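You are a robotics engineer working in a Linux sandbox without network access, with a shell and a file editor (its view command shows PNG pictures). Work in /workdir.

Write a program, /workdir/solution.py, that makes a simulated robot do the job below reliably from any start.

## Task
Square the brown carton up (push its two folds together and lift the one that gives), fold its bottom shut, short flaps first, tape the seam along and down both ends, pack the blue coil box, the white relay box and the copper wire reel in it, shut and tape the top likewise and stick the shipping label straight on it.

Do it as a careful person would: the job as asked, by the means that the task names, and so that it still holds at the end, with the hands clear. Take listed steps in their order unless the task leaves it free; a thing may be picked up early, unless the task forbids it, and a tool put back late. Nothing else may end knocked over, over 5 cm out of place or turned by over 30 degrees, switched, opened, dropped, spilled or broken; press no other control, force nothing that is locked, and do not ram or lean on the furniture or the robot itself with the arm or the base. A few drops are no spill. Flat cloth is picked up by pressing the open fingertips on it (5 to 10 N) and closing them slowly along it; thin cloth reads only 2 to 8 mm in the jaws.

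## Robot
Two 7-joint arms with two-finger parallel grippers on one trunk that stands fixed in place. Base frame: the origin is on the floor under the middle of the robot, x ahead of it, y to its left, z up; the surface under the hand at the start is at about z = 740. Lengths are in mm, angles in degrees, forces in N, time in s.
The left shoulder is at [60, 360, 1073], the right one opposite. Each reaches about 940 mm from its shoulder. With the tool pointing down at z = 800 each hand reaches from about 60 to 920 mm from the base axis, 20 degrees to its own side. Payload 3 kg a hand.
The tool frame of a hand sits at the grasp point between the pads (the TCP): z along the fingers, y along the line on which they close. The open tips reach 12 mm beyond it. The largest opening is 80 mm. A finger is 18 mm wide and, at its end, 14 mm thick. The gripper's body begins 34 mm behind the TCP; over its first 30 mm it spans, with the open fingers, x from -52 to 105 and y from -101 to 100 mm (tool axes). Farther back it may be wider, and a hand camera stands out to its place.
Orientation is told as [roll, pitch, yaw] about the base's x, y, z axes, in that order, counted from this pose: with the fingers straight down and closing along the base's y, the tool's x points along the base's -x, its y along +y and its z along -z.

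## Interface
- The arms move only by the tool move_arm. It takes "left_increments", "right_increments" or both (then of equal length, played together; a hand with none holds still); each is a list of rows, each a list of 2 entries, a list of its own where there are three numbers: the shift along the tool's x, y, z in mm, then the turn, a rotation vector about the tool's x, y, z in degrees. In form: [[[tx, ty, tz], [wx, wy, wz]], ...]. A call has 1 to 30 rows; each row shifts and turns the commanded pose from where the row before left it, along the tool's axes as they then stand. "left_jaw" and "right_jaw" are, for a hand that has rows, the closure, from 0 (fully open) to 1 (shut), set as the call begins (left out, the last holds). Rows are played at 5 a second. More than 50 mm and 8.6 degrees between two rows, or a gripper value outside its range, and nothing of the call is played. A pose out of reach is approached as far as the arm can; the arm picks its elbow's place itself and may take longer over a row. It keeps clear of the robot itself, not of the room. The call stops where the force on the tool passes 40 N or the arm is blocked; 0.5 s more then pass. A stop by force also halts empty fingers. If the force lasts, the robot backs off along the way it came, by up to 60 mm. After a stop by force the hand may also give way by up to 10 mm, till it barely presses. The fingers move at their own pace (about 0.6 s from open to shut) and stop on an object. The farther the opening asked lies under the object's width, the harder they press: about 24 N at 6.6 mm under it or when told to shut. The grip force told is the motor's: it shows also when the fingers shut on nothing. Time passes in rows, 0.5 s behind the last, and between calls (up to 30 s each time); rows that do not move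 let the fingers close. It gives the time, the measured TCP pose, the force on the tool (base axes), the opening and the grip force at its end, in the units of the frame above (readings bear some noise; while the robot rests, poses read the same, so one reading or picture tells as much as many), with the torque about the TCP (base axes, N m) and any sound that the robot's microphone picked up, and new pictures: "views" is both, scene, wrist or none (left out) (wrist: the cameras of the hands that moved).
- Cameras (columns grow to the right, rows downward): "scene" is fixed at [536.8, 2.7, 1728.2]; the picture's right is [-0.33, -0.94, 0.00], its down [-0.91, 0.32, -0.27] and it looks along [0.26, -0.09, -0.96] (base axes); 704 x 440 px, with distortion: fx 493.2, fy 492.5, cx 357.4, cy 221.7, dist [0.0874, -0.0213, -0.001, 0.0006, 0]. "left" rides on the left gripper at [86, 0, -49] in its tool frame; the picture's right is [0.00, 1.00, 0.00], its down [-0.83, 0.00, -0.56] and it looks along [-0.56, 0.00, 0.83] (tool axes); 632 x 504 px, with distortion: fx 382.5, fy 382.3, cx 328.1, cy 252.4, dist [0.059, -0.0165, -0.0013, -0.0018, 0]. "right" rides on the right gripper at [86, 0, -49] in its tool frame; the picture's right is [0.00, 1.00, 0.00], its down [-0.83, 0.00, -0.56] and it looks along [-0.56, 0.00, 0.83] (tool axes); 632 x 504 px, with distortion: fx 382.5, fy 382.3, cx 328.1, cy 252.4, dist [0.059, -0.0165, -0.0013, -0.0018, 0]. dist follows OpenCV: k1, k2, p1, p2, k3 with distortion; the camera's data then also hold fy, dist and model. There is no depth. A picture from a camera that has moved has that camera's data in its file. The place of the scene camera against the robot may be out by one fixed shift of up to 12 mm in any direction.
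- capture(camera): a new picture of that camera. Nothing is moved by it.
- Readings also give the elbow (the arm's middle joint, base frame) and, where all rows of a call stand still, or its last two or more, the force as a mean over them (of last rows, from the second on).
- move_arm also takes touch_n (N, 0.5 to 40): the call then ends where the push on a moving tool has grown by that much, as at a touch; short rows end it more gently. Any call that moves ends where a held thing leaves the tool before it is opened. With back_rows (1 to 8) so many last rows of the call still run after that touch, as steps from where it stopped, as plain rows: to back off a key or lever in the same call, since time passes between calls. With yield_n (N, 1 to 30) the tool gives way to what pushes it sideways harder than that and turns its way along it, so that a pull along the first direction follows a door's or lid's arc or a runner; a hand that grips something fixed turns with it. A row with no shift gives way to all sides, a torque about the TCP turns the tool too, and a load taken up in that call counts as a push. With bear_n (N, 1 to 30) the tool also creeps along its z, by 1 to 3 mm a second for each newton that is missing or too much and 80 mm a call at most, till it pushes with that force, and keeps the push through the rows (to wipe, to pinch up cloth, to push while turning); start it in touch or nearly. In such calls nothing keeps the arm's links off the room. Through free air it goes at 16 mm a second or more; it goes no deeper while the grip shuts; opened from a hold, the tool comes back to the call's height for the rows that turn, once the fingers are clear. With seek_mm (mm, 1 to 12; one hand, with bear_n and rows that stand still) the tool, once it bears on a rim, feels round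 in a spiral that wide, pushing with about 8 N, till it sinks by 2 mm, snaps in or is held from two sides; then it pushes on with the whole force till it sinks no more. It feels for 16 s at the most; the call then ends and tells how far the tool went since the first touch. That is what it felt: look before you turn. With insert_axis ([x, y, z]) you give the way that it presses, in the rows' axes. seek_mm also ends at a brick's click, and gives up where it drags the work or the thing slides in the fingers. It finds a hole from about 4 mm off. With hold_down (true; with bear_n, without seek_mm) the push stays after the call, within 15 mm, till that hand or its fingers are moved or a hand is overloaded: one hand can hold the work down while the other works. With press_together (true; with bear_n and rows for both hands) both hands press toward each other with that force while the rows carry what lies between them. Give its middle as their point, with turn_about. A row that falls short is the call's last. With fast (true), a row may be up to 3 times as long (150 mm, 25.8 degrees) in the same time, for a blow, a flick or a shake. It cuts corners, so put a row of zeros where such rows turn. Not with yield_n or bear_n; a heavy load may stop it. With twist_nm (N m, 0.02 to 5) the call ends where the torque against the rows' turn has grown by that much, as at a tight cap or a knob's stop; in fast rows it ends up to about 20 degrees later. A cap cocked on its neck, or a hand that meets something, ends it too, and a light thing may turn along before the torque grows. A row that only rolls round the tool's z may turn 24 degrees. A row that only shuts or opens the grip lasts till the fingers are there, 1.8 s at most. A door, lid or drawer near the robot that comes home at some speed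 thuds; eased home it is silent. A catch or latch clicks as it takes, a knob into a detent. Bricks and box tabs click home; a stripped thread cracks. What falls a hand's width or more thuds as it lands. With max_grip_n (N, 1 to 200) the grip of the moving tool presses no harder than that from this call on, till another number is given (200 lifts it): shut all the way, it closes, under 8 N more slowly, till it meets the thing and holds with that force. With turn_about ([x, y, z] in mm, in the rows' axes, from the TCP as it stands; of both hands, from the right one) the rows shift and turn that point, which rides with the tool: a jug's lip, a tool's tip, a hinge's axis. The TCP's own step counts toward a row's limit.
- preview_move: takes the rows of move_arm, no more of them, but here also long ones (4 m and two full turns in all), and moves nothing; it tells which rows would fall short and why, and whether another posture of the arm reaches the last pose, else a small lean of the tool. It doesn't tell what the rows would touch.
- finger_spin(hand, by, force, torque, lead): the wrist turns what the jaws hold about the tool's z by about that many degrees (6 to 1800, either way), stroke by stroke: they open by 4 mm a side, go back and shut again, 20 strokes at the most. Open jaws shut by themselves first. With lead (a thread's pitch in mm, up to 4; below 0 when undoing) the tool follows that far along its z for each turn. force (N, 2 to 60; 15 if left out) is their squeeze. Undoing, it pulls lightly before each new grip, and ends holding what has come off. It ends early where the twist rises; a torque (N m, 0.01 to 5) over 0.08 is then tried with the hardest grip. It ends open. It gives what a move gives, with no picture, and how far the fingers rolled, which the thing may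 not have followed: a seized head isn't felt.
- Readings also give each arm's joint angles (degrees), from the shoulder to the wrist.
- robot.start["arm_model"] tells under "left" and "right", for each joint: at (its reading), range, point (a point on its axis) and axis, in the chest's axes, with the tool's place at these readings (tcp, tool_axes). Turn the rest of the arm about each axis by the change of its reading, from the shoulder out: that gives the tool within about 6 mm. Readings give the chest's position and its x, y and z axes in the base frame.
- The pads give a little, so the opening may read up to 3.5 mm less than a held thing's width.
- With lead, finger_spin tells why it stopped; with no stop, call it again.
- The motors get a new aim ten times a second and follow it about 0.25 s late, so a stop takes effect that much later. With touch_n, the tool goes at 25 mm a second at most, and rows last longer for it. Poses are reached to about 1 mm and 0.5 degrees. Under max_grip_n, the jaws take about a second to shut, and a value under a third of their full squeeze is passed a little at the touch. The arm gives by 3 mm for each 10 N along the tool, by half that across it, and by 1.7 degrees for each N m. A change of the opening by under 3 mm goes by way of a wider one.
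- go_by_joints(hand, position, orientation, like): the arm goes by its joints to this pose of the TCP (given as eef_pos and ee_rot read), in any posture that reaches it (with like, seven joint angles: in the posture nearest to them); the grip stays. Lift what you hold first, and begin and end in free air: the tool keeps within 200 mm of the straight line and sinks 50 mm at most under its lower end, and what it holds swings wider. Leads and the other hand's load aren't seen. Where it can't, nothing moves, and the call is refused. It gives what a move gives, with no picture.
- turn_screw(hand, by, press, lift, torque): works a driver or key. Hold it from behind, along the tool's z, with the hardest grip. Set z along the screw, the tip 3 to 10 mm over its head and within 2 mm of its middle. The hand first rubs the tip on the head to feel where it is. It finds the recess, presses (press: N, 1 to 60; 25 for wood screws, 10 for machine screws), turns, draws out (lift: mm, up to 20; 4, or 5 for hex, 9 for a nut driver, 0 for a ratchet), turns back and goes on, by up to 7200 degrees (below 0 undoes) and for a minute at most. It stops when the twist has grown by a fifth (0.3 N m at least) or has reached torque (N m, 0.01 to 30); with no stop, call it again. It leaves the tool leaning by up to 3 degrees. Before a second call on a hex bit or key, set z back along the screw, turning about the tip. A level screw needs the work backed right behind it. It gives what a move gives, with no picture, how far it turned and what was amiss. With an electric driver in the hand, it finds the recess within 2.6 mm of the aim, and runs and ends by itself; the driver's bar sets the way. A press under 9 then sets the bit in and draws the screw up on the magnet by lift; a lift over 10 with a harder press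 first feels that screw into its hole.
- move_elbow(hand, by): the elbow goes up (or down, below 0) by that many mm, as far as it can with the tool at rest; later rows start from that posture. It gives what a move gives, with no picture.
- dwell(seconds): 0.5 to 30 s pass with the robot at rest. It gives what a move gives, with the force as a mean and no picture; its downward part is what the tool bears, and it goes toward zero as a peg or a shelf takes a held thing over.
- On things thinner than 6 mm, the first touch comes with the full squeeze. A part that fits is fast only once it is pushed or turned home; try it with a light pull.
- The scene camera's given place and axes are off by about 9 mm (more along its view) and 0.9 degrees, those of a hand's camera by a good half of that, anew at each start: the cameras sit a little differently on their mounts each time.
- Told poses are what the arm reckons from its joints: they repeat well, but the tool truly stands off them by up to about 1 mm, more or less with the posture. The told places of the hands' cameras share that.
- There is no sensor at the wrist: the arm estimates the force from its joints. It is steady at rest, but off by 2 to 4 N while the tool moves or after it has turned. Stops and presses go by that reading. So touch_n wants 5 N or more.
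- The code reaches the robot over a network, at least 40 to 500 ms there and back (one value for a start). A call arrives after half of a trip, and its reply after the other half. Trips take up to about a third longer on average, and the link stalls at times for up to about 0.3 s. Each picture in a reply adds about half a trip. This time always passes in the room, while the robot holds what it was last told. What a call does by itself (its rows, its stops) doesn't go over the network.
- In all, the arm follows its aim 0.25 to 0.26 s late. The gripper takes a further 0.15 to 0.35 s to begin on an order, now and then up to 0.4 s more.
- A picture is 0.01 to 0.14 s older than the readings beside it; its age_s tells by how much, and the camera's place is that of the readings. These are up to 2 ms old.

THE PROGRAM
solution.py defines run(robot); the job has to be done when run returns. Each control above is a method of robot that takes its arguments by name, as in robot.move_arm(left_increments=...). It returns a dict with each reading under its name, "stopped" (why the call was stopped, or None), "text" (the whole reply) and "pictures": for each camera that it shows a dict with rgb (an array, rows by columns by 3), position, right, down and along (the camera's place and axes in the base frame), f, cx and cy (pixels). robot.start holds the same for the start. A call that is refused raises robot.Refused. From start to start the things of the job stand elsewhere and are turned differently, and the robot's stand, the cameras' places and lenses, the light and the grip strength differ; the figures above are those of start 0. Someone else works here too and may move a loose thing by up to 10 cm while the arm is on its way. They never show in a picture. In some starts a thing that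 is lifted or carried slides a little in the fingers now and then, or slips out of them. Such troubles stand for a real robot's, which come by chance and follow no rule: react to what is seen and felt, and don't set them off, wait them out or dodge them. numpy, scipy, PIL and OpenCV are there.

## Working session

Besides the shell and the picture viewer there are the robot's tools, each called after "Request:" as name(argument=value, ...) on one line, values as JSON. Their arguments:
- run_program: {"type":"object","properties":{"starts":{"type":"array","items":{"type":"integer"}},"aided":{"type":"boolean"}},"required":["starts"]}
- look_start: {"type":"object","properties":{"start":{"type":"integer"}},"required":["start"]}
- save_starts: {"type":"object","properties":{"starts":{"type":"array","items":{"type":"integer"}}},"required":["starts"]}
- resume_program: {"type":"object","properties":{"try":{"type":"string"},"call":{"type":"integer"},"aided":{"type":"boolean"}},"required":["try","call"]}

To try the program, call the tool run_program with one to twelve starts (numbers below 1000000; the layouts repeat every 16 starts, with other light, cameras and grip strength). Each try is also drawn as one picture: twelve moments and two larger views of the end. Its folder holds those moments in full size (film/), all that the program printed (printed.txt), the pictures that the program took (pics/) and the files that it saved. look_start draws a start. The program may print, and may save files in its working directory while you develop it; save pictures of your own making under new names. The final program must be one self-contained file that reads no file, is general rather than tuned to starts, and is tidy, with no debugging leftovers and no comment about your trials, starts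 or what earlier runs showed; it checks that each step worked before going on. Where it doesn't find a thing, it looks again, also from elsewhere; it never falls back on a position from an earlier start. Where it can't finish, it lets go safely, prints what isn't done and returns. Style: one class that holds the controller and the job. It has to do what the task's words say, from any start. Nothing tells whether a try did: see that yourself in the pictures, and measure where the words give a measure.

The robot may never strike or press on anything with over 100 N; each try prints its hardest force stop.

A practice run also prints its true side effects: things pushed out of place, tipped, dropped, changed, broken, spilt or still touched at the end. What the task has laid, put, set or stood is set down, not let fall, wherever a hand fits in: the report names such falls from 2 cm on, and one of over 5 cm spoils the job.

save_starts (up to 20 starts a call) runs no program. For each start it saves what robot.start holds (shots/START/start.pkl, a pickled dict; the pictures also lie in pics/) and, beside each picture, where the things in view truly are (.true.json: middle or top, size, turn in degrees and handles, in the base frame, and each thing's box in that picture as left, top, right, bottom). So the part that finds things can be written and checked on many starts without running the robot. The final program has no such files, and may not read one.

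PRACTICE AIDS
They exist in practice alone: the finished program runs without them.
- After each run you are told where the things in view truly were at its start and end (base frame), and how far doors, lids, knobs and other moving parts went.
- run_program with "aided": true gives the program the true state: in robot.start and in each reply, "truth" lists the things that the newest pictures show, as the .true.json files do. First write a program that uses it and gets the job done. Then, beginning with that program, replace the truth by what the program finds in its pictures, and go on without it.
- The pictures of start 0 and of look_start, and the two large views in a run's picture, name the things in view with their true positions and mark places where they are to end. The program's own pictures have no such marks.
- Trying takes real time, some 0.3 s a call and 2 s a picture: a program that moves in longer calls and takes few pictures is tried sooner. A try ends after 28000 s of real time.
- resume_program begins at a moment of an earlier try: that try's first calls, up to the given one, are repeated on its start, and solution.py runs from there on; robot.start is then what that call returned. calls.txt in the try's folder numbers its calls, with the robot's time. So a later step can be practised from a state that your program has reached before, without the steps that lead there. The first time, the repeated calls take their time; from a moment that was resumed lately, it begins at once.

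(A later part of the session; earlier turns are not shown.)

```bash
cd /workdir; cat src/4_plan*; cat harness.py; cat build.sh; cat ed.py
```

```text
    # ------------------------------------------------------------ planning

    def solids(self, *names):
        return [prism(placed(solid, self.places[name])) for name in names for solid in THINGS[name].solids]

    def obstacles(self, *but):
        """All that stands on the table, except the carton and the things named."""
        return self.clutter + self.solids(*(name for name in self.places if name not in but))

    def carton_solid(self, state=None, stance=None):
        state = self.carton if state is None else state
        return prism(carton_plates(state, stance or self.stance).reshape(-1, 3))

    def tumble_room(self, tumble, start, end):
        """The points that the hands sweep in a turn of the carton, and their spare reach."""
        pairs = [tumbling(tumble, start, end, progress, 0, press)
                 for progress, press in ((0, -18), (0.5, 0), (1, -18))]
        spare = min(spare_reach(hand, pose) for pair in pairs for hand, pose in zip(HANDS, pair))
        return hand_points([pose for pair in pairs for pose in pair], 44), spare

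    def opening_room(self, site):
        """The points that carton and hands sweep from here until it stands, and the spare reach."""
        flat = block((-128, 128), (-262, 112), (0,), 20)
        overfolded = block((-128, 128), (0,), (0, 106), 20) @ np.array([X, Y, Y + Z]) + 112 * Y
        left = [at_left_fold(site, 0, 12, 1), at_left_fold(site, 24, 20, 8), at_left_fold(site, 24, 45, 12)]
        right = [at_right_fold(site, 0, -12, 6), astride_fold(site, 133, 0)]
        hands, spare = self.tumble_room(STAND_UP, site, turning_place(site))
        points = [placed(flat, self.carton[:3] + (site - self.carton[:3]) * k) for k in (0.25, 0.5, 0.75, 1)]
        points += [placed(overfolded, site), hand_points(left + right, 56), hands]
        return np.vstack(points), min(spare, *(spare_reach("left", pose) for pose in left),
                                      *(spare_reach("right", pose) for pose in right))

    def working_room(self):
        """The points that carton and hands sweep low over the table once it stands."""
        turning = turning_place(self.site)
        footprints = [placed(disc(radius, 0), place) for radius in (50, 100, 145) for place in (WORK, turning)]
        return np.vstack([*footprints, *(self.tumble_room(tumble, turning, turning)[0]
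                                         for tumble in (ONTO_END, ONTO_BOTTOM))])

    def choose_site(self):
        """Where to open the carton: in reach, clear of what stays, and with few goods in the way."""
        fixed, goods = self.obstacles(*GOODS), [self.solids(name) for name in GOODS]

        def cost(site):
            points, spare = self.opening_room(site)
            return (30 * max(0, 20 - clearance(points[points[:, 2] < TABLE + 60], fixed))
                    + 30 * max(0, 20 - spare) + 60 * sum(clearance(points, good) < 15 for good in goods)
                    + abs(site - vec(680, -150, 5)) @ vec(0.8, 0.2, 2))

        sites = product(np.arange(self.table[0][0] + 70, 711, 20), range(-260, 1, 15), (0, 8, 16))
        return min((vec(*site) for site in sites), key=cost)

    def grasp_pose(self, name, place, grasp):
        ahead = axes(wrap(place[2], grasp.heading, THINGS[name].period))[0]
        height = THINGS[name].size[2] - grasp.depth
        return at_tip(on_table(place, height) + ahead * grasp.shift, leaning(-ahead, grasp.lean))

    def grasp_room(self, name, place, grasp, obstacles):
        """The room that a hand has on its way to a grasp; negative if it can't get there."""
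        pose = self.grasp_pose(name, place, grasp)
        poses = [pose, shifted(pose, -50 * pose[1][:, 2]), shifted(pose, -HOVER * pose[1][:, 2]),
                 shifted(pose, 60 * Z)]
        return hand_room(grasp.hand, poses, grasp.opening, obstacles)

    def grasps(self, name, place, ways, obstacles):
        """The possible grasps of these ways (hand, lean, shift, depth), the best first."""
        headings = range(0, 360, 15) if name == REEL else (place[2], place[2] + 180)
        rated = []
        for (hand, lean, shift, depth), heading in product(ways, headings):
            grasp = SimpleNamespace(hand=hand, lean=lean, shift=shift, depth=depth, heading=heading,
                                    opening=THINGS[name].size[1] + 22)
            room = self.grasp_room(name, place, grasp, obstacles)
            if room > 4:
                roll = wrist_roll(hand, self.grasp_pose(name, place, grasp))
                rated.append((min(room, 15) - abs(lean) / 3 - abs(roll + 45) / 30
                              - 10 * (hand == "right"), grasp))
        return [grasp for _, grasp in sorted(rated, key=lambda pair: -pair[0])]

    def packing_obstacles(self, name):
        """What will stand round a good when its turn comes to be packed."""
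        open_carton = (self.carton_solid() if self.stance == "upright"
                       else self.carton_solid(vec(*WORK, 90, -62, -62, -62, -62), "upright"))
        return self.obstacles(*GOODS[:GOODS.index(name) + 1]) + [open_carton]

    def packing_grasps(self, name, place, obstacles=None):
        return self.grasps(name, place, [("left", *THINGS[name].pack[:3])],
                           obstacles or self.packing_obstacles(name))

    def moving_grasps(self, name, place, obstacles, hands=HANDS):
        near_end = (THINGS[name].size[0] / 2 - 20) * (name != REEL)
        ways = [(hand, lean, shift, 14) for hand in hands
                for lean, shift in ((0, 0), (-15, 0), (-30, 0), (-35, near_end))]
        return self.grasps(name, place, ways, obstacles)

    def free_room(self, name, places, obstacles):
        """How far a good at each of these places keeps from all else; negative if off the table."""
        outline = block(*((-size / 2, size / 2) for size in THINGS[name].size[:2]), (0,), 15)
        points = np.array([placed(outline, place) for place in places])
        on_it = ((points[..., :2] > self.table[0] + 18) & (points[..., :2] < self.table[1] - 18))
        return np.where(on_it.all(axis=(1, 2)), distances(points, obstacles).min(axis=1), -1)

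    def settled(self, name, place, keep_free, later, margin=0):
        """Whether a good stands out of the way on the left; given what stands `later`, fit to pack."""
        if clearance(keep_free, [prism(placed(THINGS[name].solids[0], place))]) < 12 + margin:
            return False
        return place[1] > 60 if later is None else any(
            self.grasp_room(name, place, grasp, later) > 3 + margin
            for grasp in self.packing_grasps(name, place, later))

    def plan_shift(self, name, keep_free, anchor, to_pack, beyond=-60):
        """A spot, and the grasps here and there, that bring a good on toward packing, or None.

        The spot is out of the way, fit for packing if that is asked, and as near to the anchor as can be;
        or else it is one where the left hand can take over.
        """
        start, thing = self.places[name], THINGS[name]
        obstacles, later = self.obstacles(name) + [self.carton_solid()], self.packing_obstacles(name)
        grasps = self.moving_grasps(name, start, obstacles)
        kinds = [next(grasp for grasp in grasps if (grasp.hand, grasp.lean) == kind)
                 for kind in dict.fromkeys((grasp.hand, grasp.lean) for grasp in grasps)]
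        if not grasps:
            return None
        spots = [vec(*spot) for spot in product(range(600, 860, 15), np.arange(beyond, 400, 15),
                                                range(0, thing.period, 30))]
        spots.sort(key=lambda spot: np.linalg.norm(spot[:2] - anchor)
                   + abs(wrap(spot[2] - start[2], 0, thing.period)) / 6)
        rooms = self.free_room(name, spots, obstacles) if spots else []

        def for_good(spot):
            return self.settled(name, spot, keep_free, later if to_pack else None, 6)

        def for_now(spot):
            return (all(grasp.hand == "right" for grasp in grasps)
                    and self.moving_grasps(name, spot, obstacles, ["left"]))

        for suits, options, (least, most) in product(
                (for_good, for_now), (kinds[:2], kinds[2:]), ((30, np.inf), (14, 30))):
            for spot in (spot for spot, room in zip(spots, rooms)
                         if options and least < room <= most and suits(spot)):
                turns = range(0, 360, 15) if name == REEL else (spot[2], spot[2] + 180)
                for grasp in options:
                    for heading in sorted(turns, key=lambda heading: abs(wrap(heading - grasp.heading))):
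                        setting = SimpleNamespace(**{**vars(grasp), "heading": heading})
                        if self.grasp_room(name, spot, setting, obstacles) > 9:
                            return spot, grasp, setting
        return None

    def nudging(self, name, place, hand, lean, roll):
        """Shut fingertips on top of a good; the hand leans toward its shoulder."""
        ahead = axes(azimuth(on_table(place) - shoulder(hand)))[0]
        rotation = leaning(ahead, -lean) @ turn(Z, -HANDS[hand] * roll)
        position = at_tip(on_table(place, THINGS[name].size[2]), rotation)[0]
        return position + Z * (abs(rotation[2, :2]) @ (9, 14)), rotation

    def plan_nudge(self, name):
        """A near place to slide a good to, where it can be gripped, and the hand's way; or None."""
        start, obstacles = self.places[name], self.obstacles(name) + [self.carton_solid()]
        if self.moving_grasps(name, start, obstacles):
            return None
        least = min(8, self.free_room(name, [start], obstacles)[0] - 2)
        for distance, heading in product((40, 60, 80, 110), range(0, 360, 20)):
            way = [start + axes(heading)[0] * distance * share for share in (0, 0.25, 0.5, 0.75, 1)]
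            if (self.free_room(name, way, obstacles).min() > least
                    and all(self.moving_grasps(name, place, obstacles) for place in way[-2:])):
                for lean, hand, roll in product((0, 20, 35, 45), HANDS, (180, 90, 270, 45, 20, 0)):
                    poses = [self.nudging(name, place, hand, lean, roll) for place in way[::2]]
                    if hand_room(hand, poses, 4, obstacles) > 3:
                        return way[-1], (hand, lean, roll)
        return None

    def plan_move(self, names, keep_free, anchor, to_pack):
        """The next move for one of these goods, or for another one in their way; or None."""
        names = sorted(names, key=lambda name: np.linalg.norm(self.places[name][:2] - anchor))
        for name in names:
            if plan := self.plan_shift(name, keep_free, anchor, name in to_pack):
                return self.shift_good, name, *plan
        for name in names:
            if plan := self.plan_nudge(name):
                return self.nudge_good, name, *plan
        for name in (name for name in GOODS if name in self.places and name not in names):
            if plan := self.plan_shift(name, keep_free, anchor, name in to_pack, self.places[name][1] + 25):
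                return self.shift_good, name, *plan
        return None

    def plan_moves(self, goods, keep_free):
        """The shortest sequence found that settles these goods; if need be, only the first fit to pack."""
        real, best = self.places, None
        for to_pack, anchor in product((goods, goods[:1]), ((660, 270), (600, 400), (780, 220), (600, 200))):
            self.places, moves = dict(real), []
            while len(moves) < (4 + 4 * (len(to_pack) == 1) if best is None else len(best) - 1) + 1:
                names = [name for name in goods if not self.settled(
                    name, self.places[name], keep_free, self.packing_obstacles(name) if name in to_pack else None)]
                move = names and self.plan_move(names, keep_free, anchor, to_pack)
                if not move:
                    best = best if names else moves
                    break
                moves.append(move)
                self.places[move[1]] = move[2]
            if best is not None and (len(best) < 3 or anchor == (600, 200)):
                break
        self.places = real
        if best is None:
            raise RuntimeError("there is no room to arrange the goods")
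        return best



# ======== development harness ========
import os as _os, pickle as _pk, time as _tm, builtins as _bi, traceback as _tb
np.set_printoptions(precision=1,suppress=True,linewidth=250)
_log=open('log.txt','w')
def print(*a): _bi.print(*a,file=_log,flush=True)
_TN={GUN:'red tape gun'}
class Dev(CartonPacker):
    truth={}; n=0; fresh=[]
    def call(s,control,**k):
        t=_tm.process_time(); r=super().call(control,**k); s.n+=1
        for x in r.get('truth') or []: s.truth[x['name']]=x
        s.fresh=r.get('truth') or s.fresh
        if r.get('pictures'):
            _os.makedirs('rec',exist_ok=True)
            _pk.dump(dict(readings={a:b for a,b in s.readings.items() if a not in('pictures',)},truth=s.fresh,state=s.dump(),
                pictures={c:{**p,'rgb':cv2.imencode('.png',np.uint8(p['rgb'])[:,:,::-1])[1]} for c,p in r['pictures'].items()}),open('rec/%03d.pkl'%s.n,'wb'))
        return r
    def dump(s): return {a:b for a,b in vars(s).items() if a not in('robot','pictures','readings')}
    def where(s): return '>'.join(f.name for f in _tb.extract_stack()[:-2] if f.filename.endswith('solution.py') and f.name not in('run','attempt','<lambda>','<module>','move','travel','spot_carton','find_carton'))
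    def move(s,left=None,right=None,**k):
        try: return super().move(left,right,**k)
        finally:
            o=''
            for h,p in(('left',left),('right',right)):
                if p is None: continue
                g=p if isinstance(p,tuple) else p[-1]; P,R=s.pose(h); q=np.array(s.readings[h+'_joint angles'])
                lim=np.minimum(q-[-164,-99,-164,6,-164,-33,-209],[164,99,164,174,164,179,119]-q)
                o+=' %s%s e%.1f F%s w%.1f'%(h[0],P.round().astype(int),np.linalg.norm(P-g[0]),s.force(h).round().astype(int),s.opening(h))+(' LIM%d=%d'%(lim.argmin()+1,q[lim.argmin()]) if lim.min()<8 else '')
                if h=='right' and 'right' in s.held: o+=' T%.2f el%d'%(vec(*s.readings['right_wrist_torque'])@R[:,2],s.readings['right_elbow'][2])
            print('%3d %5.1f %s%s %s %s%s'%(s.n,s.readings['time_s'],s.where(),o,s.heard[:60],'PIC' if k.get('views') else '',' STOP '+s.readings['stopped'][:100] if s.readings['stopped'] else ''))
            if k.get('views') and s.held: s.inhand()
    def inhand(s):
        for h,t in s.held.items():
            for x in s.fresh:
                if x['name']==_TN.get(t.name,t.name): P,R=s.pose(h); print('      inhand',t.name,R.T@(vec(*x['centre'])-P))
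    def true_place(s,n):
        t=next((x for x in s.fresh if x['name']==_TN.get(n,n)),None)
        if not t: return None
        if n==GUN: return vec(*(vec(*t['handles'][0])+57*axes(t['yaw'])[0])[:2],t['yaw']) if 'handles' in t else None
        return vec(*t['centre'][:2],t['yaw']+90*(n==LABEL))
    def spot(s,n,pics,near=None,span=125):
        r=super().spot(n,pics,near,span)
        if 'calibrate' not in s.where():
            t=s.true_place(n); e=None
            if r and t is not None: e=r.place-t; e[2]=wrap(e[2],0,THINGS[n].period)
            print('      spot',n,[p.camera for p in pics],r and '%s sc%.2f sh%.2f'%(r.place,r.score,r.share),'err',e, '' if r else t)
        return r
    def spot_carton(s,pics,guess,span=125,swing=20):
        r=super().spot_carton(pics,guess,span,swing)
        if 'calibrate' not in s.where():
            T={x['name'][13:]:x for x in s.fresh if x['name'].startswith('brown carton')}; e=''
            if '' in T:
                c=vec(*T['']['centre'])
                if s.stance=='lying': e=r.place[:3]-vec(*c[:2],T['']['yaw']+90)
                else:
                    f=carton_plates(r.place,s.stance)[[1,3]].mean(1); d=f-c; d=d[np.linalg.norm(d,axis=1).argmin()]
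                    e=vec(*d,wrap(r.place[2]-T['']['yaw'],0,90))
            print('      carton',s.stance,''.join(p.camera[0] for p in pics),r.place.round().astype(int),'sc%.2f sh%.2f'%(r.score,r.share),'err',e,' '.join(''.join(w[0] for w in n.split())+'=%d'%t['now'] for n,t in sorted(T.items()) if 'now' in t and ('wall' not in n or n=='left wall')))
        return r
    def calibrate(s,pics):
        super().calibrate(pics); print('      mounts',s.mounts)
    def choose_site(s):
        r=super().choose_site(); p,sp=s.opening_room(r); print('      site',r,'room %.0f spare %.0f'%(clearance(p,s.obstacles(*GOODS)),sp),'table',s.table,'clutter',len(s.clutter)); return r
    def attempt(s,title,step):
        titles=[t for t,_ in s.steps()]; k=titles.index(title) if title in titles else -1
        if 0<=k<FIRST: return True
        if k>LAST: return False
        print('== %d %s call %d t %.1f cpu %.0f'%(k,title,s.n,s.readings['time_s'],_tm.process_time()))
        _pk.dump(s.dump(),open('cp%d.pkl'%k,'wb'))
        return super().attempt(title,step)
def run(robot):
    j=Dev(robot)
    if RESUME: vars(j).update(_pk.load(open('/workdir/runs/%s/cp%d.pkl'%(RESUME,FIRST),'rb')))
    try: j.run()
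    except Exception: print(_tb.format_exc()); raise
#!/bin/bash
# build.sh final | build.sh LAST [RUN FIRST]
cd /workdir; cat src/*.py > solution.py
if [ "$1" != final ]; then echo "LAST=${1:-99}; RESUME='$2'; FIRST=${3:-0}" >> solution.py; cat harness.py >> solution.py; fi
python3 -m py_compile solution.py; [ -n "$2" ] && grep "^== $3 " runs/$2/log.txt; true
def sub(p,*pairs):
    import glob
    p=glob.glob('/workdir/src/%s*'%p)[0] if len(p)==1 else '/workdir/'+p
    s=open(p).read()
    for a,b in zip(pairs[::2],pairs[1::2]):
        if isinstance(a,tuple):
            i=s.index(a[0]); k=s.index(a[1],i) if a[1] else len(s); s=s[:i]+b+s[k:]
        else:
            assert a in s,(p,a); s=s.replace(a,b)
    open(p,'w').write(s)
```

```bash
cd /workdir; sed -n 1,260p src/5_job*
```

```text
    # ------------------------------------------------------------ handling loose things

    def look_again(self, name, hand):
        """Update a thing's place from the hand's newest picture; it must still be about there."""
        before = self.places[name]
        sight = self.spot(name, [self.pictures[hand]], before, 40)
        if sight is None:
            self.rise(hand, height=1000)
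            self.find(name)
            raise RuntimeError(f"the {name} isn't where it was")
        self.places[name] = sight.place
        if (np.linalg.norm(sight.place[:2] - before[:2]) > 15
                or abs(wrap(sight.place[2] - before[2], 0, THINGS[name].period)) > 10):
            raise RuntimeError(f"the {name} has moved")

    def pick(self, name, hand, pose_at, opening, width):
        """Go to a thing, looking at it on the way, and grip it; `pose_at(place)` is the grasp."""
        pose = pose_at(self.places[name])
        hover = shifted(pose, -HOVER * pose[1][:, 2])
        self.travel(**{hand: [shifted(hover, 70 * Z), hover]}, jaws={hand: opening}, views="wrist")
        self.look_again(name, hand)
        pose = pose_at(self.places[name])
        self.move(**{hand: shifted(pose, -45 * pose[1][:, 2])}, step=25, views="wrist")
        self.look_again(name, hand)
        pose = pose_at(self.places[name])
        if self.move(**{hand: pose}, step=10, touch=12):
            raise RuntimeError(f"the fingers met something above the {name}")
        if abs(self.grip(hand, 0) - width + 1) > 5:
            self.grip(hand, opening)
            raise RuntimeError(f"the {name} isn't well in the jaws")
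        self.held[hand] = SimpleNamespace(name=name, pose=pose, opening=opening, width=width)

    def set_down(self, hand, pose, lift):
        """Carry what the hand holds to a pose, lower it till it stands, and let go."""
        held = self.held[hand]
        above = shifted(pose, lift * Z)
        self.rise(hand, height=above[0][2])
        self.travel(**{hand: [above, shifted(pose, 25 * Z)]}, step=30, degrees=7)
        self.move(**{hand: pose}, step=6, touch=8)
        self.grip(hand, held.opening)
        del self.held[hand]
        self.move(**{hand: shifted(self.aim[hand], -HOVER * pose[1][:, 2])}, views="wrist")

    def shift_good(self, name, spot, grasp, setting):
        """Move a good to another place on the table."""
        hand, thing = grasp.hand, THINGS[name]
        other = "left" if hand == "right" else "right"
        if abs(self.aim[other][0][1]) < 500:
            self.park(other)
        self.pick(name, hand, lambda place: self.grasp_pose(name, place, grasp), grasp.opening, thing.size[1])
        start, end = self.aim[hand], self.grasp_pose(name, spot, setting)
        way = np.vstack([disc(120, 0) * k + start[0] + (end[0] - start[0]) * share
                         for k in (0.3, 0.65, 1) for share in np.linspace(0, 1, 12)])
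        obstacles = self.obstacles(name) + [self.carton_solid()]
        lift = next((lift for lift in (45, 60, 100) if clearance(way + (lift - 30) * Z, obstacles) > 8), 200)
        self.set_down(hand, end, lift)
        self.places[name] = spot
        self.look_again(name, hand)
        self.rise(hand)

    def drag(self, hand, start, end, opening, press):
        """Press the fingertips on a thing, by so many mm, and slide it along the table."""
        self.travel(**{hand: [shifted(start, 130 * Z - 30 * start[1][:, 2]), shifted(start, 25 * Z)]},
                    jaws={hand: opening})
        self.move(**{hand: shifted(start, -press * Z)}, step=8, rest=1)
        self.move(**{hand: shifted(end, -press * Z)}, step=12, degrees=3, rest=1)
        self.move(**{hand: [shifted(end, 30 * Z), shifted(end, 130 * Z - 30 * end[1][:, 2])]})

    def nudge_good(self, name, spot, way):
        """Slide a good that can't be gripped where it stands."""
        hand = way[0]
        self.park("left" if hand == "right" else "right")
        pose = self.nudging(name, self.places[name], *way)
        self.travel(**{hand: shifted(pose, 60 * Z - HOVER * pose[1][:, 2])}, jaws={hand: 80}, views="wrist")
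        self.look_again(name, hand)
        self.drag(hand, *(self.nudging(name, place, *way) for place in (self.places[name], spot)), 4, 4)
        self.places[name] = spot
        self.rise(hand)
        self.find(name)

    def arrange(self, goods, keep_free):
        """Move goods about until these are out of the way and stand fit for packing."""
        for _ in range(4):
            for action, name, spot, *way in self.plan_moves(goods, keep_free):
                action(name, spot, *way)
                if np.linalg.norm(self.places[name][:2] - spot[:2]) > 8:
                    break
            else:
                return
        raise RuntimeError("the goods are still in the way")

    def let_go(self):
        """Put back what the hands still hold, and take them up and off everything."""
        for hand in HANDS:
            try:
                held = self.held.get(hand)
                if held and self.opening(hand) > held.width / 2 and held.name != LABEL:
                    self.set_down(hand, held.pose, 180)
                elif held:
                    del self.held[hand]
                elif self.opening(hand) < 10:
                    self.grip(hand, 40)
                self.rise(hand, height=max(1000, self.aim[hand][0][2] + 20))
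            except RuntimeError as trouble:
                print(f"Taking the {hand} hand away: {trouble}")

    # ------------------------------------------------------------ erecting the carton

    def make_room(self):
        """Choose where to open the carton, and move the goods that are in the way."""
        self.site = self.choose_site()
        keep_free = np.vstack([self.opening_room(self.site)[0], self.working_room()])
        self.arrange(GOODS, keep_free[keep_free[:, 2] < TABLE + 65])

    def drag_carton(self, start, end, height):
        """Slide the carton along the table under the right hand's open fingertips."""
        self.drag("right", *(at_tip(on_table(place, height), leaning(-axes(place[2])[0], 0))
                             for place in (start, end)), 80, 7)

    def square_up(self):
        """Open the flat carton and fold it beyond square, so that it springs back to square."""
        for _ in range(6):
            state = self.view_carton()
            if state[3] > 70:
                return
            if state[3] > 18:
                self.overfold(state[:3], state[3])
            elif (abs(state[:3] - self.site) > (12, 12, 4)).any():
                middles = [place - vec(*axes(place[2])[1][:2], 0) * SHORT for place in (state[:3], self.site)]
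                self.drag_carton(*middles, 11.6)
            else:
                self.pop_open(state[:3])
        raise RuntimeError("the carton doesn't stay square")

    def pop_open(self, site):
        """Push the two folds together and lift the right one, which gives."""
        self.travel([at_left_fold(site, 0, 12, 120), at_left_fold(site, 0, 12, 25)],
                    [at_right_fold(site, 0, -12, 125), at_right_fold(site, 0, -12, 30)],
                    jaws={"left": 56, "right": 56})
        self.move(at_left_fold(site, 0, 10, 1.2), at_right_fold(site, 0, -10, 6.2), step=10)
        self.move(at_left_fold(site, 0, -11, 1.2), at_right_fold(site, 0, 11, 6.2), step=5, rest=2)
        self.move(right=at_right_fold(site, 0, 11, 31), step=6, rest=2)
        self.move(at_left_fold(site, 0, -4, 1.2), at_right_fold(site, 20, 6), step=6, rest=1)
        self.move(right=[at_right_fold(site, angle, 4) for angle in range(25, 46, 5)], step=10, rest=1)
        self.move(left=at_left_fold(site, 22, -2, 7.6), step=10)
        self.move(right=[at_right_fold(site, angle, 2) for angle in (50, 55, 60)], step=10, rest=4)
        self.move(right=[at_right_fold(site, 45, -1), at_right_fold(site, 30, -6),
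                         at_right_fold(site, 22, -20)], step=12)
        self.move([at_left_fold(site, 22, 15, 14), at_left_fold(site, 10, 30, 180)],
                  [at_right_fold(site, 22, -22, 10), at_right_fold(site, 22, -22, 130)])

    def overfold(self, site, angle):
        """Lead the risen fold over to the other side, as far as the creases go, and back."""
        beside = astride_fold(site, angle, -10, -10)
        self.travel([at_left_fold(site, 12, 20, 130), at_left_fold(site, 12, 14, 25)],
                    [shifted(beside, 80 * Z), shifted(beside, 25 * Z)], jaws={"left": 56, "right": 50})
        self.move(at_left_fold(site, 12, 12, 3.6), astride_fold(site, angle, -3, -8), step=12)
        self.move(at_left_fold(site, 12, 1.5, 3.6), astride_fold(site, angle, 2, 2), step=5)
        self.move(at_left_fold(site, 24, 2.5, 7.6),
                  [astride_fold(site, a, 3, 2) for a in np.linspace(angle, 72, 8)[1:]], step=10)
        upright = range(76, 97, 5)
        self.move([at_left_fold(site, 24, max(2.5, 21 - 74 * cos(a) / sin(a)), 7.6) for a in upright],
                  [astride_fold(site, a, 8, 1) for a in upright], step=10, rest=1)
        self.move(left=[at_left_fold(site, 24, 45, 20), at_left_fold(site, 24, 85, 150),
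                        at_left_fold(site, 0, 220, 250)])
        self.move(right=[astride_fold(site, a, 7) for a in np.linspace(100, 133, 8)], step=10, rest=10)
        self.move(right=[astride_fold(site, a, 0) for a in range(125, 74, -10)], step=15, rest=1)
        self.move(right=shifted(self.aim["right"], 100 * Z - 30 * axes(site[2])[1]))

    def tumble(self, tumble, start, end, stance, state):
        """Squeeze the carton between both hands, turn it, and see that it is as meant."""
        def both(*pairs):
            return {hand: list(poses) for hand, poses in zip(HANDS, zip(*pairs))}

        def at(progress, lift, press):
            return tumbling(tumble, start, end, progress, lift, press)

        self.travel(**both(at(0, 110, -40), at(0, 0, -18)), jaws={"left": 44, "right": 44})
        try:
            self.move(**both(at(0, 0, 5)), step=6, rest=2)
            if (self.force("left") - self.force("right")) @ axes(start[2])[1] < 8:
                raise RuntimeError("the carton isn't between the hands")
            self.move(**both(*(at(k, 11, 5) for k in np.linspace(0, 1, 10))), step=15, degrees=5)
            self.move(**both(at(1, -1, 5)), step=4, rest=1)
        finally:
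            w = axes(end[2])[1]
            self.move(*(shifted(self.aim[hand], 23 * side * w) for hand, side in HANDS.items()), step=10)
        self.move(**both(at(1, 130, -45)))
        before = self.stance, self.carton
        self.stance, self.carton = stance, state
        try:
            self.view_carton()
        except RuntimeError:
            self.stance, self.carton = before
            raise

    def stand_up(self):
        """Stand the squared carton on its top flaps."""
        state = self.find_carton() if len(self.pictures) == 3 else self.view_carton()
        start = state[:3] - vec(*axes(state[2])[1][:2], 0) * 112 * cos(state[3]) / sin(state[3])
        end = turning_place(self.site)
        self.tumble(STAND_UP, start, end, "bottom up", vec(*end[:2], -90, 88, 0, 0, 0, 0))

    def turn_over(self):
        """Turn the carton end over end, in two quarter turns, onto its taped bottom."""
        state, turning = self.view_carton(), turning_place(self.site)
        if self.stance == "bottom up" and (abs(state[:3] - turning) > (15, 15, 5)).any():
            self.tumble(SWIVEL, state[:3], turning, "bottom up", vec(*turning, *state[3:]))
        if self.stance == "bottom up":
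            end = turning - 15 * X
            self.tumble(ONTO_END, self.carton[:3], end, "on end", vec(*end, 90, 0, 0, 0, 0))
        end = turning + 20 * X
        self.tumble(ONTO_BOTTOM, self.carton[:3], end, "upright", vec(*end, 90, 0, 0, 0, 0))

    # ------------------------------------------------------------ flaps

    def hinges(self):
        """The middle of each upper flap's hinge, with the direction outward from it."""
        s, w = axes(self.carton[2])
        middle = vec(*self.carton[:2], MIDDLE[self.stance])
        return {FAR: (middle + s * LONG + Z * SHORT_WALL, s), NEAR: (middle - s * LONG + Z * SHORT_WALL, -s),
                LEFT: (middle + w * SHORT + Z * LONG_WALL, w), RIGHT: (middle - w * SHORT + Z * LONG_WALL, -w)}

    def align(self):
        """Lead the standing carton by its right flap to the working place."""
        for _ in range(3):
            start = (self.find_carton() if len(self.pictures) == 3 else self.view_carton()).copy()
            if (abs(start[:3] - WORK) < (14, 14, 4)).all():
                return
            angle = np.clip(start[RIGHT], -40, 30)

            def pose(progress, up):
                place = start[:3] + (WORK - start[:3]) * progress
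                s, w = axes(place[2])
                along = Z * cos(angle) + w * sin(angle)
                hinge = vec(*place[:2], MIDDLE[self.stance] + LONG_WALL + up) - w * (SHORT + CARD / 2)
                return hinge + 58 * along, frame(-along, -s)

            self.travel(right=[pose(0, 90), pose(0, 0)], jaws={"right": 56})
            if self.grip("right", 0) < 0.5:
                raise RuntimeError("the flap isn't in the jaws")
            self.move(right=[pose(k, 1) for k in np.linspace(0.2, 1, 5)], step=15, degrees=5)
            self.grip("right", 40)
            self.move(right=pose(1, 90))
            self.carton[:3] = WORK
        raise RuntimeError("the carton doesn't stay at the working place")

    def splay(self, left_flap, right_flap):
        """Bend two opposite flaps outward till they stay out of the way."""
        first_lean, last_lean = (20, 5) if left_flap == LEFT else (8, 0)
        for _ in range(3):
            state = self.find_carton() if len(self.pictures) == 3 else self.view_carton()
            if max(state[left_flap], state[right_flap]) < -45:
                return
            hinges = self.hinges()
            start = min(40, max(0, state[left_flap], state[right_flap]))

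            def both(*steps):
                return {hand: [inside_flap(*hinges[flap], angle, radius,
                                           np.interp(angle, [-60, 0], [last_lean, first_lean]), gap)
```

```bash
cd /workdir; sed -n 260,520p src/5_job*; cat src/9_tail*
```

```text
                                           np.interp(angle, [-60, 0], [last_lean, first_lean]), gap)
                               for angle, radius, gap in steps]
                        for hand, flap in zip(HANDS, (left_flap, right_flap))}

            self.travel(**both((0, 135, 12 + start), (start, 58, 12)), jaws={"left": 56, "right": 56})
            self.move(**both(*((angle, 58, 0) for angle in np.linspace(start, -105, 12))), step=15, rest=2)
            self.travel(**both((-70, 65, 5), (-40, 75, 10), (-25, 140, 10), (-40, 150, 30)), step=20)
            self.carton[[left_flap, right_flap]] = -60
        raise RuntimeError("the flaps don't stay spread")

    def open_out(self):
        self.align()
        self.splay(LEFT, RIGHT)
        if self.stance == "upright":
            self.splay(NEAR, FAR)

    def fold_short_flaps(self):
        """Fold both short flaps well in at once; they spring back only part of the way."""
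        hinges, first = self.hinges(), np.minimum(self.carton[[NEAR, FAR]], 60)

        def both(angles, gap=0.0, up=0.0):
            near, far = angles
            lean = np.interp(far, [-60, 0, 80], [-8, 0, 18])
            radii = np.interp(angles, [20, 80], [58, 40])
            return (shifted(outside_flap(*hinges[NEAR], near, radii[0], 28, gap * 1.8), up * Z),
                    shifted(outside_flap(*hinges[FAR], far, radii[1], lean, gap), up * Z))

        def paths(*pairs):
            return [list(poses) for poses in zip(*pairs)]

        self.travel(*paths(both(first, 12, 110), both(first, 12)), jaws={"left": 56, "right": 56})
        steps = np.linspace(first, (130, 130), int((130 - first.min()) / 10) + 1)
        self.move(*paths(*(both(angles, -2 * (angles.min() < 0)) for angles in steps)), step=12, rest=5)
        self.move(*paths(both((100, 100)), both((70, 70), 8), both((70, 70), 20, 70)), step=15)
        self.carton[[NEAR, FAR]] = 65

    def astride_seam(self, angle, gap=0.0, up=0.0):
        """The left hand at the left flap's near end; once that is shut, on both long flaps."""
        hinge, w = self.hinges()[LEFT]
        s = axes(self.carton[2])[0]
        if angle < 0:
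            point = hinge + w * (CARD * cos(angle) - FLAP * sin(angle) - 2) + Z * (FLAP * cos(angle) - 18)
        else:
            point = hinge + w * (CARD * cos(angle) - 58 * sin(angle)) + Z * (58 * cos(angle) + CARD * sin(angle))
        return at_tip(point + w * (gap - 22) - s * 85 + Z * up, leaning(-s, 45), x=9)

    def shut(self):
        """Fold the short flaps, then the long ones, and leave the left hand holding them down."""
        self.open_out()
        self.unwind("left")
        self.fold_short_flaps()
        self.travel(right=self.lookout("right"), views="both")
        state = self.find_carton()
        if min(state[NEAR], state[FAR]) < 35:
            raise RuntimeError("a short flap hasn't stayed folded")
        s, w = axes(state[2])
        hinge, out = self.hinges()[RIGHT]
        hold = at_tip(hinge + w * (SHORT + 40), frame(0.1 * s - 0.05 * w - Z, w))
        self.move(left=[shifted(hold, 85 * Z), shifted(hold, 50 * Z)], jaws={"left": 80})
        self.move(left=shifted(hold, -20 * Z), step=12)

        def right(angle, gap=0.0):
            return outside_flap(hinge + 20 * s, out, angle, 58 if angle < 50 else 50, 42, gap)

        first = state[RIGHT]
        self.travel(right=[shifted(right(first, 24), 70 * Z), right(first, 24)], jaws={"right": 40})
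        self.move(right=[right(angle, -2) for angle in np.linspace(first, 45, 8)], step=15)
        self.move(right=[right(angle) for angle in (55, 65, 75, 85, 92, 96)], step=10, rest=2)
        if self.force("right")[2] < 5:
            raise RuntimeError("the right flap isn't under the fingers")
        self.move(left=[shifted(hold, 15 * Z), shifted(hold, 70 * Z + 20 * w),
                        shifted(hold, 100 * Z + 60 * w - 60 * s)], views="both")
        self.carton[[NEAR, FAR, RIGHT]] = 90
        first = self.find_carton()[LEFT]
        self.travel(left=[self.astride_seam(first, 18, 70), self.astride_seam(first, 18)], jaws={"left": 44})
        self.move(left=[self.astride_seam(angle) for angle in np.linspace(first, 45, 8)], step=15)
        self.move(left=[*(self.astride_seam(angle) for angle in (55, 65, 75, 85, 92, 98)),
                        self.astride_seam(98, 0, -5)], step=10, rest=2)
        self.move(right=[shifted(self.aim["right"], 50 * Z - 30 * w), self.lookout("right")], views="both")
        self.carton[LEFT] = 90
        if self.find_carton()[4:].min() < 70:
            raise RuntimeError("the flaps aren't shut")

    # ------------------------------------------------------------ taping

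    def top(self):
        """The middle of the shut carton's upper face."""
        return vec(*self.carton[:2], MIDDLE[self.stance] + LONG_WALL + CARD / 2)

    def take_gun(self):
        def grasp(place):
            return on_table(place, 28.6), leaning(-axes(place[2])[0], 0)

        self.travel(right=(vec(560, -500, 1050), TOOL_DOWN))
        self.unwind("right")
        self.pick(GUN, "right", grasp, 60, 22.5)

    def roll_tape(self):
        """Run the gun up the far end, along the seam and down the near end, and cut the tape."""
        top, yaw, end = self.top(), self.carton[2], LONG + CARD
        s, w = axes(yaw)

        def at(*point):
            return rolling(top, yaw, *point)

        def roll(*points):
            self.move(right=[at(*point) for point in points], step=8, degrees=4, rest=3)

        self.move(right=[shifted(self.aim["right"], 200 * Z), shifted(at(138, 20, 90, 80, 0), -150 * w),
                         at(138, 20, 90, 88, 0)], step=30, degrees=6, views="wrist")
        self.call("move_elbow", hand="right", by=150)
        self.move(right=at(126, -44, 90, 88, 0), step=20)
        roll((end, -44, 90, 88, 9))
        roll((end, -3, 90, 88, 9))
        roll(*((end, 0, slope, 76 + slope / 9, 8) for slope in (70, 45, 20, 0)),
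             (105, 0, 0, 75, 9), (60, 0, 0, 68, 9), (0, 0, 0, 65, 9))
        pin = outside_flap(top - CARD * Z + SHORT * w - 20 * s, w, 90, 22, 32)
        self.move(left=[shifted(self.aim["left"], 37 * Z - 10 * s),
                        shifted(self.aim["left"], 52 * Z + 110 * w - 20 * s), shifted(pin, 40 * Z)],
                  jaws={"left": 40})
        self.move(left=shifted(pin, -7 * Z), step=10)
        roll((-50, 0, 0, 55, 9), (-105, 0, 0, 46, 9))
        roll(*((-end, 0, -slope, 45 - slope / 18, 7) for slope in (0, 20, 40, 60, 75, 90)))
        roll((-end, -8, -90, 38, 12), (-end, -18, -90, 36, 19), (-end, -38, -90, 36, 19))
        for pitch in (40, 44, 48, 52):
            roll((-end, -38, -90, pitch, 16))
            if "snap" in self.heard:
                break
        self.move(right=[at(-135, -45, -90, pitch, 0), at(-170, -40, -90, pitch, 0),
                         shifted(at(-168, 100, -90, 48, 0), -60 * w)], step=20)
        self.move(left=[shifted(pin, 50 * Z + 30 * w), self.lookout("left")])

    def tape_seen(self):
        """Look at both ends and the top; returns the pictures."""
        top, (s, w) = self.top(), axes(self.carton[2])
        self.travel(looking(top - 230 * s + 90 * Z, top - 113 * s - 40 * Z),
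                    looking(top + 220 * s - 90 * w + 90 * Z, top + 113 * s - 40 * Z), views="both")
        self.rise(*HANDS, height=1050)
        return True

    def seal(self):
        """Shut the flaps on top and tape them."""
        self.shut()
        self.take_gun()
        self.roll_tape()
        self.set_down("right", self.held["right"].pose, 230)
        self.look_again(GUN, "right")
        self.view_carton()
        if not self.tape_seen():
            raise RuntimeError("the tape doesn't cover the seam and both ends")

    # ------------------------------------------------------------ packing and labelling

    def pack(self, name):
        """Set one good on the carton's floor, with the hand turned so that it fits in."""
        self.open_out()
        self.park("right")
        thing = THINGS[name]
        self.arrange([name], placed(disc(90, 0), self.carton))
        grasp = self.packing_grasps(name, self.places[name])[0]
        self.pick(name, "left", lambda place: self.grasp_pose(name, place, grasp), grasp.opening, thing.size[1])
        lean, _, _, (along, across, height), roll = thing.pack
        s, w = axes(self.carton[2])
        pose = at_tip(on_table(self.carton, height) + s * along + w * across, turn(w, -roll) @ leaning(-w, lean))
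        above = shifted(pose, (190 - height) * Z)
        self.rise("left", height=above[0][2])
        self.travel(left=[above, shifted(pose, 40 * Z)], step=35)
        self.move(left=pose, step=8, rest=2)
        self.grip("left", thing.size[1] + (22 if roll else 10))
        del self.held["left"], self.places[name]
        self.move(left=[shifted(pose, 20 * Z - 0.3 * roll * s), shifted(above, -roll * s)], step=20, views="both")

    def pinching(self, place, back=0.0, up=0.0):
        """The left jaws above and below the label's free end."""
        ahead, left = axes(place[2])
        return at_tip(on_table(place, 74.6 + up) - ahead * (36 + back), frame(ahead - Z, left))

    def take_label(self):
        """Pinch the label's free end and peel it off upward."""
        def room(shift):
            poses = [self.pinching(self.places[LABEL], back, up) for back, up in ((0, 0), (45, 0), (45, 60))]
            return clearance(hand_points(poses, 44), [self.carton_solid(self.carton + np.pad(shift, (0, 6)))])

        state = self.view_carton()
        w = axes(state[2])[1][:2]
        shift = next((-k * w for k in range(0, 100, 15) if room(-k * w) > 12), -100 * w)
        if shift.any():
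            self.drag_carton(state[:3], state[:3] + vec(*shift, 0), self.top()[2] - TABLE)
            self.carton[:2] += shift
            self.view_carton()
        place = self.places[LABEL]
        ahead = axes(place[2])[0]
        self.travel(left=looking(on_table(place, 260) - 190 * ahead, on_table(place, 75)), views="wrist")
        self.look_again(LABEL, "left")
        place = self.places[LABEL]
        self.travel(left=[self.pinching(place, 45, 80), self.pinching(place, 45)], jaws={"left": 44})
        self.move(left=self.pinching(place), step=12)
        self.grip("left", 0)
        self.held["left"] = SimpleNamespace(name=LABEL, width=0)
        self.move(left=self.pinching(place, 0, 130), step=10, views="both")

    def stick_label(self):
        """Lay the label on the left flap, free end first, pin it, let go and dab it down."""
        self.take_label()
        s, w = axes(self.carton[2])
        line = self.top() + 38 * w

        def laying(angle, up, back=0.0):
            return at_tip(line + s * (45 - 82 * cos(angle) - back) + Z * (82 * sin(angle) + up), frame(s - Z, w))

        def dabbing(along, up):
            return at_tip(line + s * along + Z * up, leaning(s, 20), x=9)

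        self.travel(left=[laying(53, 50), laying(53, 8)], step=30)
        self.move(left=[laying(53, -2), laying(45, -2), laying(35, -2), laying(25, -2), laying(15, -1),
                        laying(9, 0)], step=8, views="both")
        self.travel(right=[dabbing(85, 110), dabbing(85, 20)], jaws={"right": 16})
        self.move(right=[dabbing(34, 12), dabbing(34, -4)], step=8, rest=1)
        self.move(left=laying(9, 6), jaws={"left": 14}, rest=4)
        del self.held["left"], self.places[LABEL]
        self.move(left=[laying(9, 6, 15), laying(9, 6, 40)], step=6)
        self.move(left=shifted(laying(9, 90, 60), 130 * w))
        for along in (5, -20, -45):
            self.move(right=[dabbing(along + 25, 15), dabbing(along, 15), dabbing(along, -4)], step=10, rest=1)
        self.move(right=[dabbing(-45, 30), dabbing(-45, 110)])
        self.view_carton()

    # ------------------------------------------------------------ the job

    def steps(self):
        return [("find the things", self.survey),
                ("make room", self.make_room),
                ("square the carton up", self.square_up),
                ("stand it up", self.stand_up),
                ("shut and tape the bottom", self.seal),
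                ("turn it over", self.turn_over),
                *((f"pack the {name}", lambda name=name: self.pack(name)) for name in GOODS),
                ("shut and tape the top", self.seal),
                ("stick the label on", self.stick_label)]

    def attempt(self, title, step):
        for _ in range(4):
            try:
                step()
                return True
            except RuntimeError as trouble:
                print(f"Trying to {title}: {trouble}")
                self.let_go()
        return False

    def run(self):
        steps = self.steps()
        while steps and self.attempt(*steps[0]):
            steps.pop(0)
        self.attempt("take the hands away", lambda: self.park(*HANDS))
        print("Not done: " + "; ".join(title for title, _ in steps) if steps else "The job is done.")


def run(robot):
    CartonPacker(robot).run()
```

```bash
cd /workdir; cat show.py; ./show.py 051_start0 -a 36-90 | cut -c1-230
```

```text
#!/usr/bin/env python3
# show.py RUNGLOB [-a] [from-to] : condensed log
import sys,re,glob
a=sys.argv[1:]; full='-a' in a; rng=[x for x in a[1:] if re.fullmatch(r'\d+-\d+',x)]; lo,hi=map(int,rng[0].split('-')) if rng else (0,9999)
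for d in sorted(glob.glob('/workdir/runs/'+a[0]+'*' if '_' not in a[0] else '/workdir/runs/'+a[0])):
    print('---',d.split('/')[-1]); n=0; prev=''
    for l in open(d+'/log.txt'):
        l=l.rstrip(); m=re.match(r' *(\d+) +([\d.]+) (\S+)',l)
        if m: n=int(m[1])
        if not lo<=n<=hi: continue
        if m:
            e=[float(x) for x in re.findall(r' e([\d.]+)',l)]; F=[abs(int(x)) for f in re.findall(r'F\[([^\]]*)\]',l) for x in f.split()]
            if not(full or 'STOP' in l or 'LIM' in l or max(F+[0])>24 or re.search('thud|snap|crack',l)): continue
            l=l.replace(m[3],'>'.join(m[3].split('>')[-2:]))
        elif l.startswith('      ') and not full:
            if n<10 and 'site' not in l and 'None' not in l.split('err')[0]: continue
            e=re.search(r'err \[([^\]]*)\]',l); sh=re.search(r'sh([\d.]+)',l)
            if '-v' not in a and (e and max(abs(float(x)) for x in e[1].split())<3 or 'err None' in l or 'err  ' in l or 'inhand' in l) and (not sh or float(sh[1])>.68) and 'None err' not in l: continue
            l='%d '%n+l
        l=re.sub(r' +',' ',l).replace('[ ','[').replace(' ]',']').replace('. ',' ').replace('.]',']')
        for x,y in((' coil box',''),(' relay box',''),('copper wire ',''),('shipping ',''),("['left']",'L'),("['right']",'R'),("['scene']",'S'),('carton ','')): l=l.replace(x,y)
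        if l.startswith('Not done'): l=l[:60]
        print(l[:230])
--- 051_start0
 36 119.6 drag_carton>drag r[741 -196 764] e7.4 F[-3 -4 13] w80.1
 37 122.6 drag_carton>drag r[632 -184 764] e7.8 F[5 -2 14] w80.1
 38 124.5 drag_carton>drag r[628 -183 924] e1.0 F[0 -4 -1] w80.1
 39 127.2 square_up>view_l[607 81 1101] e0.4 F[1 0 -1] w66.6 r[607 -320 1102] e1.5 F[0 -7 2] w80.1 PIC
 lying srl [621 -110 9 2 0 0 0 0] sc0.93 sh0.99 err [0.6 -0.6 -0.3] bbf=0 btf=0 fbf=0 ftf=0 lbf=0 ltf=0 lw=2 rtf=0
 40 133.8 square_up>pop_open l[600 20 777] e0.8 F[1 -1 -1] w55.8 r[663 -387 779] e1.5 F[0 1 1] w56.1
 41 135.3 square_up>pop_open l[601 18 754] e0.5 F[1 0 0] w55.8 r[662 -385 755] e1.4 F[0 0 0] w56.1
 42 137.6 square_up>pop_open l[605 7 753] e10.3 F[-6 24 6] w55.5 r[660 -376 756] e12.2 F[4 -19 0] w56.1
 43 139.8 square_up>pop_open r[660 -375 782] e11.0 F[4 -18 2] w56.1
 44 141.7 square_up>pop_open l[604 10 753] e6.3 F[-2 14 2] w55.5 r[660 -370 802] e9.2 F[3 -15 2] w56.1
 45 144.8 square_up>pop_open r[657 -350 862] e21.5 F[4 -36 11] w56.1
 46 146.3 square_up>pop_open l[603 23 755] e13.4 F[-6 27 3] w55.5
 47 147.6 square_up>pop_open r[657 -346 866] e45.7 F[-1 0 1] w56.1 STOP stopped in row 3 (right hand): the force on the tool passed its limit at 45 N (the readings are from
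Trying to square the up: stopped in row 3 (right hand): the force on the tool passed its limit at 45 N (the readings are from after the stop); the commanded pose is now the measured one
 48 149.9 let_go>rise l[604 17 999] e7.5 F[1 -1 -2] w55.8
 49 151.5 let_go>rise r[658 -348 1000] e2.0 F[0 1 -1] w56.1
 50 156.6 square_up>view_l[610 86 1102] e5.6 F[1 0 0] w55.8 r[607 -323 1101] e1.7 F[0 -3 1] w56.1 PIC
 lying srl [621 -100 8 2 0 0 0 0] sc0.94 sh0.99 err [0.2 -1.2 0] bbf=0 btf=0 fbf=0 ftf=0 lbf=0 ltf=0 lw=2 rtf=0
 51 163.4 square_up>pop_open l[602 28 777] e1.4 F[1 0 -1] w55.8 r[660 -379 778] e0.8 F[0 4 -1] w56.1
 52 164.9 square_up>pop_open l[602 27 754] e1.2 F[1 0 -1] w55.8 r[660 -376 754] e0.7 F[-2 2 1] w56.1
 53 167.1 square_up>pop_open l[606 16 754] e9.8 F[-6 24 5] w55.8 r[658 -368 755] e12.6 F[2 -21 2] w56.1
 54 169.4 square_up>pop_open r[658 -366 781] e10.4 F[2 -16 2] w56.1
 55 171.3 square_up>pop_open l[605 18 753] e4.5 F[-2 10 1] w55.8 r[657 -359 801] e6.3 F[2 -11 2] w56.1
 56 174.3 square_up>pop_open r[653 -326 857] e5.4 F[0 -6 5] w56.1
 57 175.8 square_up>pop_open l[604 22 755] e2.6 F[0 5 -3] w55.8
 58 178.6 square_up>pop_open r[649 -296 879] e3.3 F[-2 0 2] w56.1
 59 181.9 square_up>pop_open r[660 -377 803] e0.5 F[0 3 0] w56.1
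 60 183.9 square_up>pop_open l[599 49 930] e0.8 F[1 0 -1] w55.8 r[660 -380 933] e1.3 F[-1 4 0] w56.1
 61 189.0 square_up>view_l[607 81 1101] e0.6 F[2 0 -1] w55.8 r[607 -323 1102] e1.9 F[1 -5 0] w56.1 PIC
 lying srl [621 -105 8 21 0 0 0 0] sc0.58 sh0.98 err [0.3 -0.6 0.2] bbf=0 btf=0 ftf=0 lbf=0 ltf=0 lw=21 rtf=0
 62 193.2 square_up>overfold l[601 29 775] e0.8 F[1 0 -2] w55.8 r[657 -349 834] e0.7 F[1 0 1] w50.1
 63 194.7 square_up>overfold l[601 27 754] e1.8 F[1 -1 -1] w55.8 r[656 -340 807] e0.5 F[1 -1 1] w50.1
 64 196.2 square_up>overfold l[603 18 754] e1.5 F[-1 5 -1] w55.5 r[653 -329 806] e3.6 F[2 -6 3] w51.0
 65 199.8 square_up>overfold l[602 20 755] e1.4 F[0 6 -3] w55.5 r[641 -238 895] e4.4 F[2 -6 4] w51.3
 66 201.4 square_up>overfold l[602 24 755] e22.2 F[2 1 -1] w55.8 r[640 -226 898] e45.9 F[0 -5 0] w54.6 STOP stopped in row 4 (right hand): the force on the tool passed its limit at 40 N (the readings are from
Trying to square the up: stopped in row 4 (right hand): the force on the tool passed its limit at 40 N (the readings are from after the stop); the commanded pose is now the measured one
 67 203.6 let_go>rise l[602 23 1000] e0.8 F[1 1 -2] w55.8
 68 205.1 let_go>rise r[640 -226 1000] e0.8 F[0 -2 2] w51.6
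 69 207.9 square_up>view_l[607 81 1101] e0.7 F[0 0 -2] w55.8 r[606 -321 1101] e1.0 F[2 -6 0] w51.6 PIC
 lying srl [613 -31 8 25 0 0 0 0] sc0.86 sh0.98 err [0.8 -0.8 -0.1] bbf=0 btf=0 ftf=0 lbf=0 ltf=0 lw=25 rbf=0 rtf=0
 70 212.1 square_up>overfold l[594 103 774] e1.3 F[1 0 -1] w55.8 r[646 -270 844] e0.7 F[1 -1 0] w49.8
 71 213.9 square_up>overfold l[594 100 754] e1.7 F[2 1 0] w55.8 r[644 -262 817] e0.4 F[2 -2 1] w49.8 STOP stopped in row 3 (left hand): the force on the tool passed its limit at 40 N (the readings are from
Trying to square the up: stopped in row 3 (left hand): the force on the tool passed its limit at 40 N (the readings are from after the stop); the commanded pose is now the measured one
 72 216.1 let_go>rise l[594 100 1000] e0.5 F[2 0 -3] w55.8
 73 218.0 let_go>rise r[644 -262 1000] e0.9 F[1 -1 2] w49.8
 74 220.8 square_up>view_l[608 81 1101] e1.0 F[1 -1 -1] w55.8 r[608 -321 1101] e0.3 F[1 -5 1] w49.8 PIC
 lying srl [613 -31 8 25 0 0 0 0] sc0.94 sh0.98 err [0.6 -0.6 -0.1] bbf=0 btf=0 ftf=0 lbf=0 ltf=0 lw=25 rbf=0 rtf=0
 75 224.9 square_up>overfold l[594 103 775] e0.7 F[1 0 -1] w55.8 r[646 -270 845] e0.5 F[1 -2 1] w49.8
 76 226.4 square_up>overfold l[594 102 754] e0.4 F[-2 2 6] w55.2 r[644 -262 818] e1.0 F[2 -2 1] w49.8
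 77 227.9 square_up>overfold l[596 93 754] e2.3 F[-1 7 1] w55.5 r[643 -250 816] e2.8 F[1 -7 2] w50.7
 78 231.5 square_up>overfold l[596 96 755] e2.2 F[1 4 0] w55.8 r[632 -162 896] e3.9 F[2 -7 6] w51.3
 79 234.9 square_up>overfold l[591 120 755] e1.0 F[0 2 -3] w55.8 r[624 -107 901] e7.3 F[0 -3 11] w53.4
 80 237.8 square_up>overfold l[565 306 1002] e0.9 F[0 -1 -2] w55.8
 81 243.6 square_up>overfold r[612 -24 863] e1.7 F[0 0 1] w50.4
 82 247.1 square_up>overfold r[630 -158 899] e1.7 F[0 -3 4] w50.1
 83 248.5 square_up>overfold r[634 -188 998] e1.2 F[0 -3 0] w50.1
 84 251.2 square_up>view_l[608 81 1101] e0.6 F[0 1 0] w55.8 r[607 -321 1102] e0.7 F[1 -5 2] w50.1 PIC
 lying srl [571 42 5 31 0 0 0 0] sc0.44 sh0.14 err [-41.8 72.8 -3.2] bbf=0 btf=0 fbf=0 ftf=0 lbf=0 ltf=0 lw=78 rbf=0 rtf=0
 lying srl [597 16 48 51 0 0 0 0] sc0.47 sh0.12 err [-15.9 47.4 40.3] bbf=0 btf=0 fbf=0 ftf=0 lbf=0 ltf=0 lw=78 rbf=0 rtf=0
Trying to square the up: the isn't seen lying
 85 253.7 let_go>rise l[607 81 1121] e0.5 F[1 0 -2] w55.8
 86 254.7 let_go>rise r[607 -320 1122] e0.6 F[3 -5 -1] w50.1
== -1 take the hands away call 86 t 254.7 cpu 28
 87 258.6 park l[370 540 1030] e0.2 F[0 -1 -1] w55.8 r[370 -540 1032] e1.8 F[-1 -3 1] w50.1 PIC
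Not done: square the up; stand it up; shut and tape the bott
```

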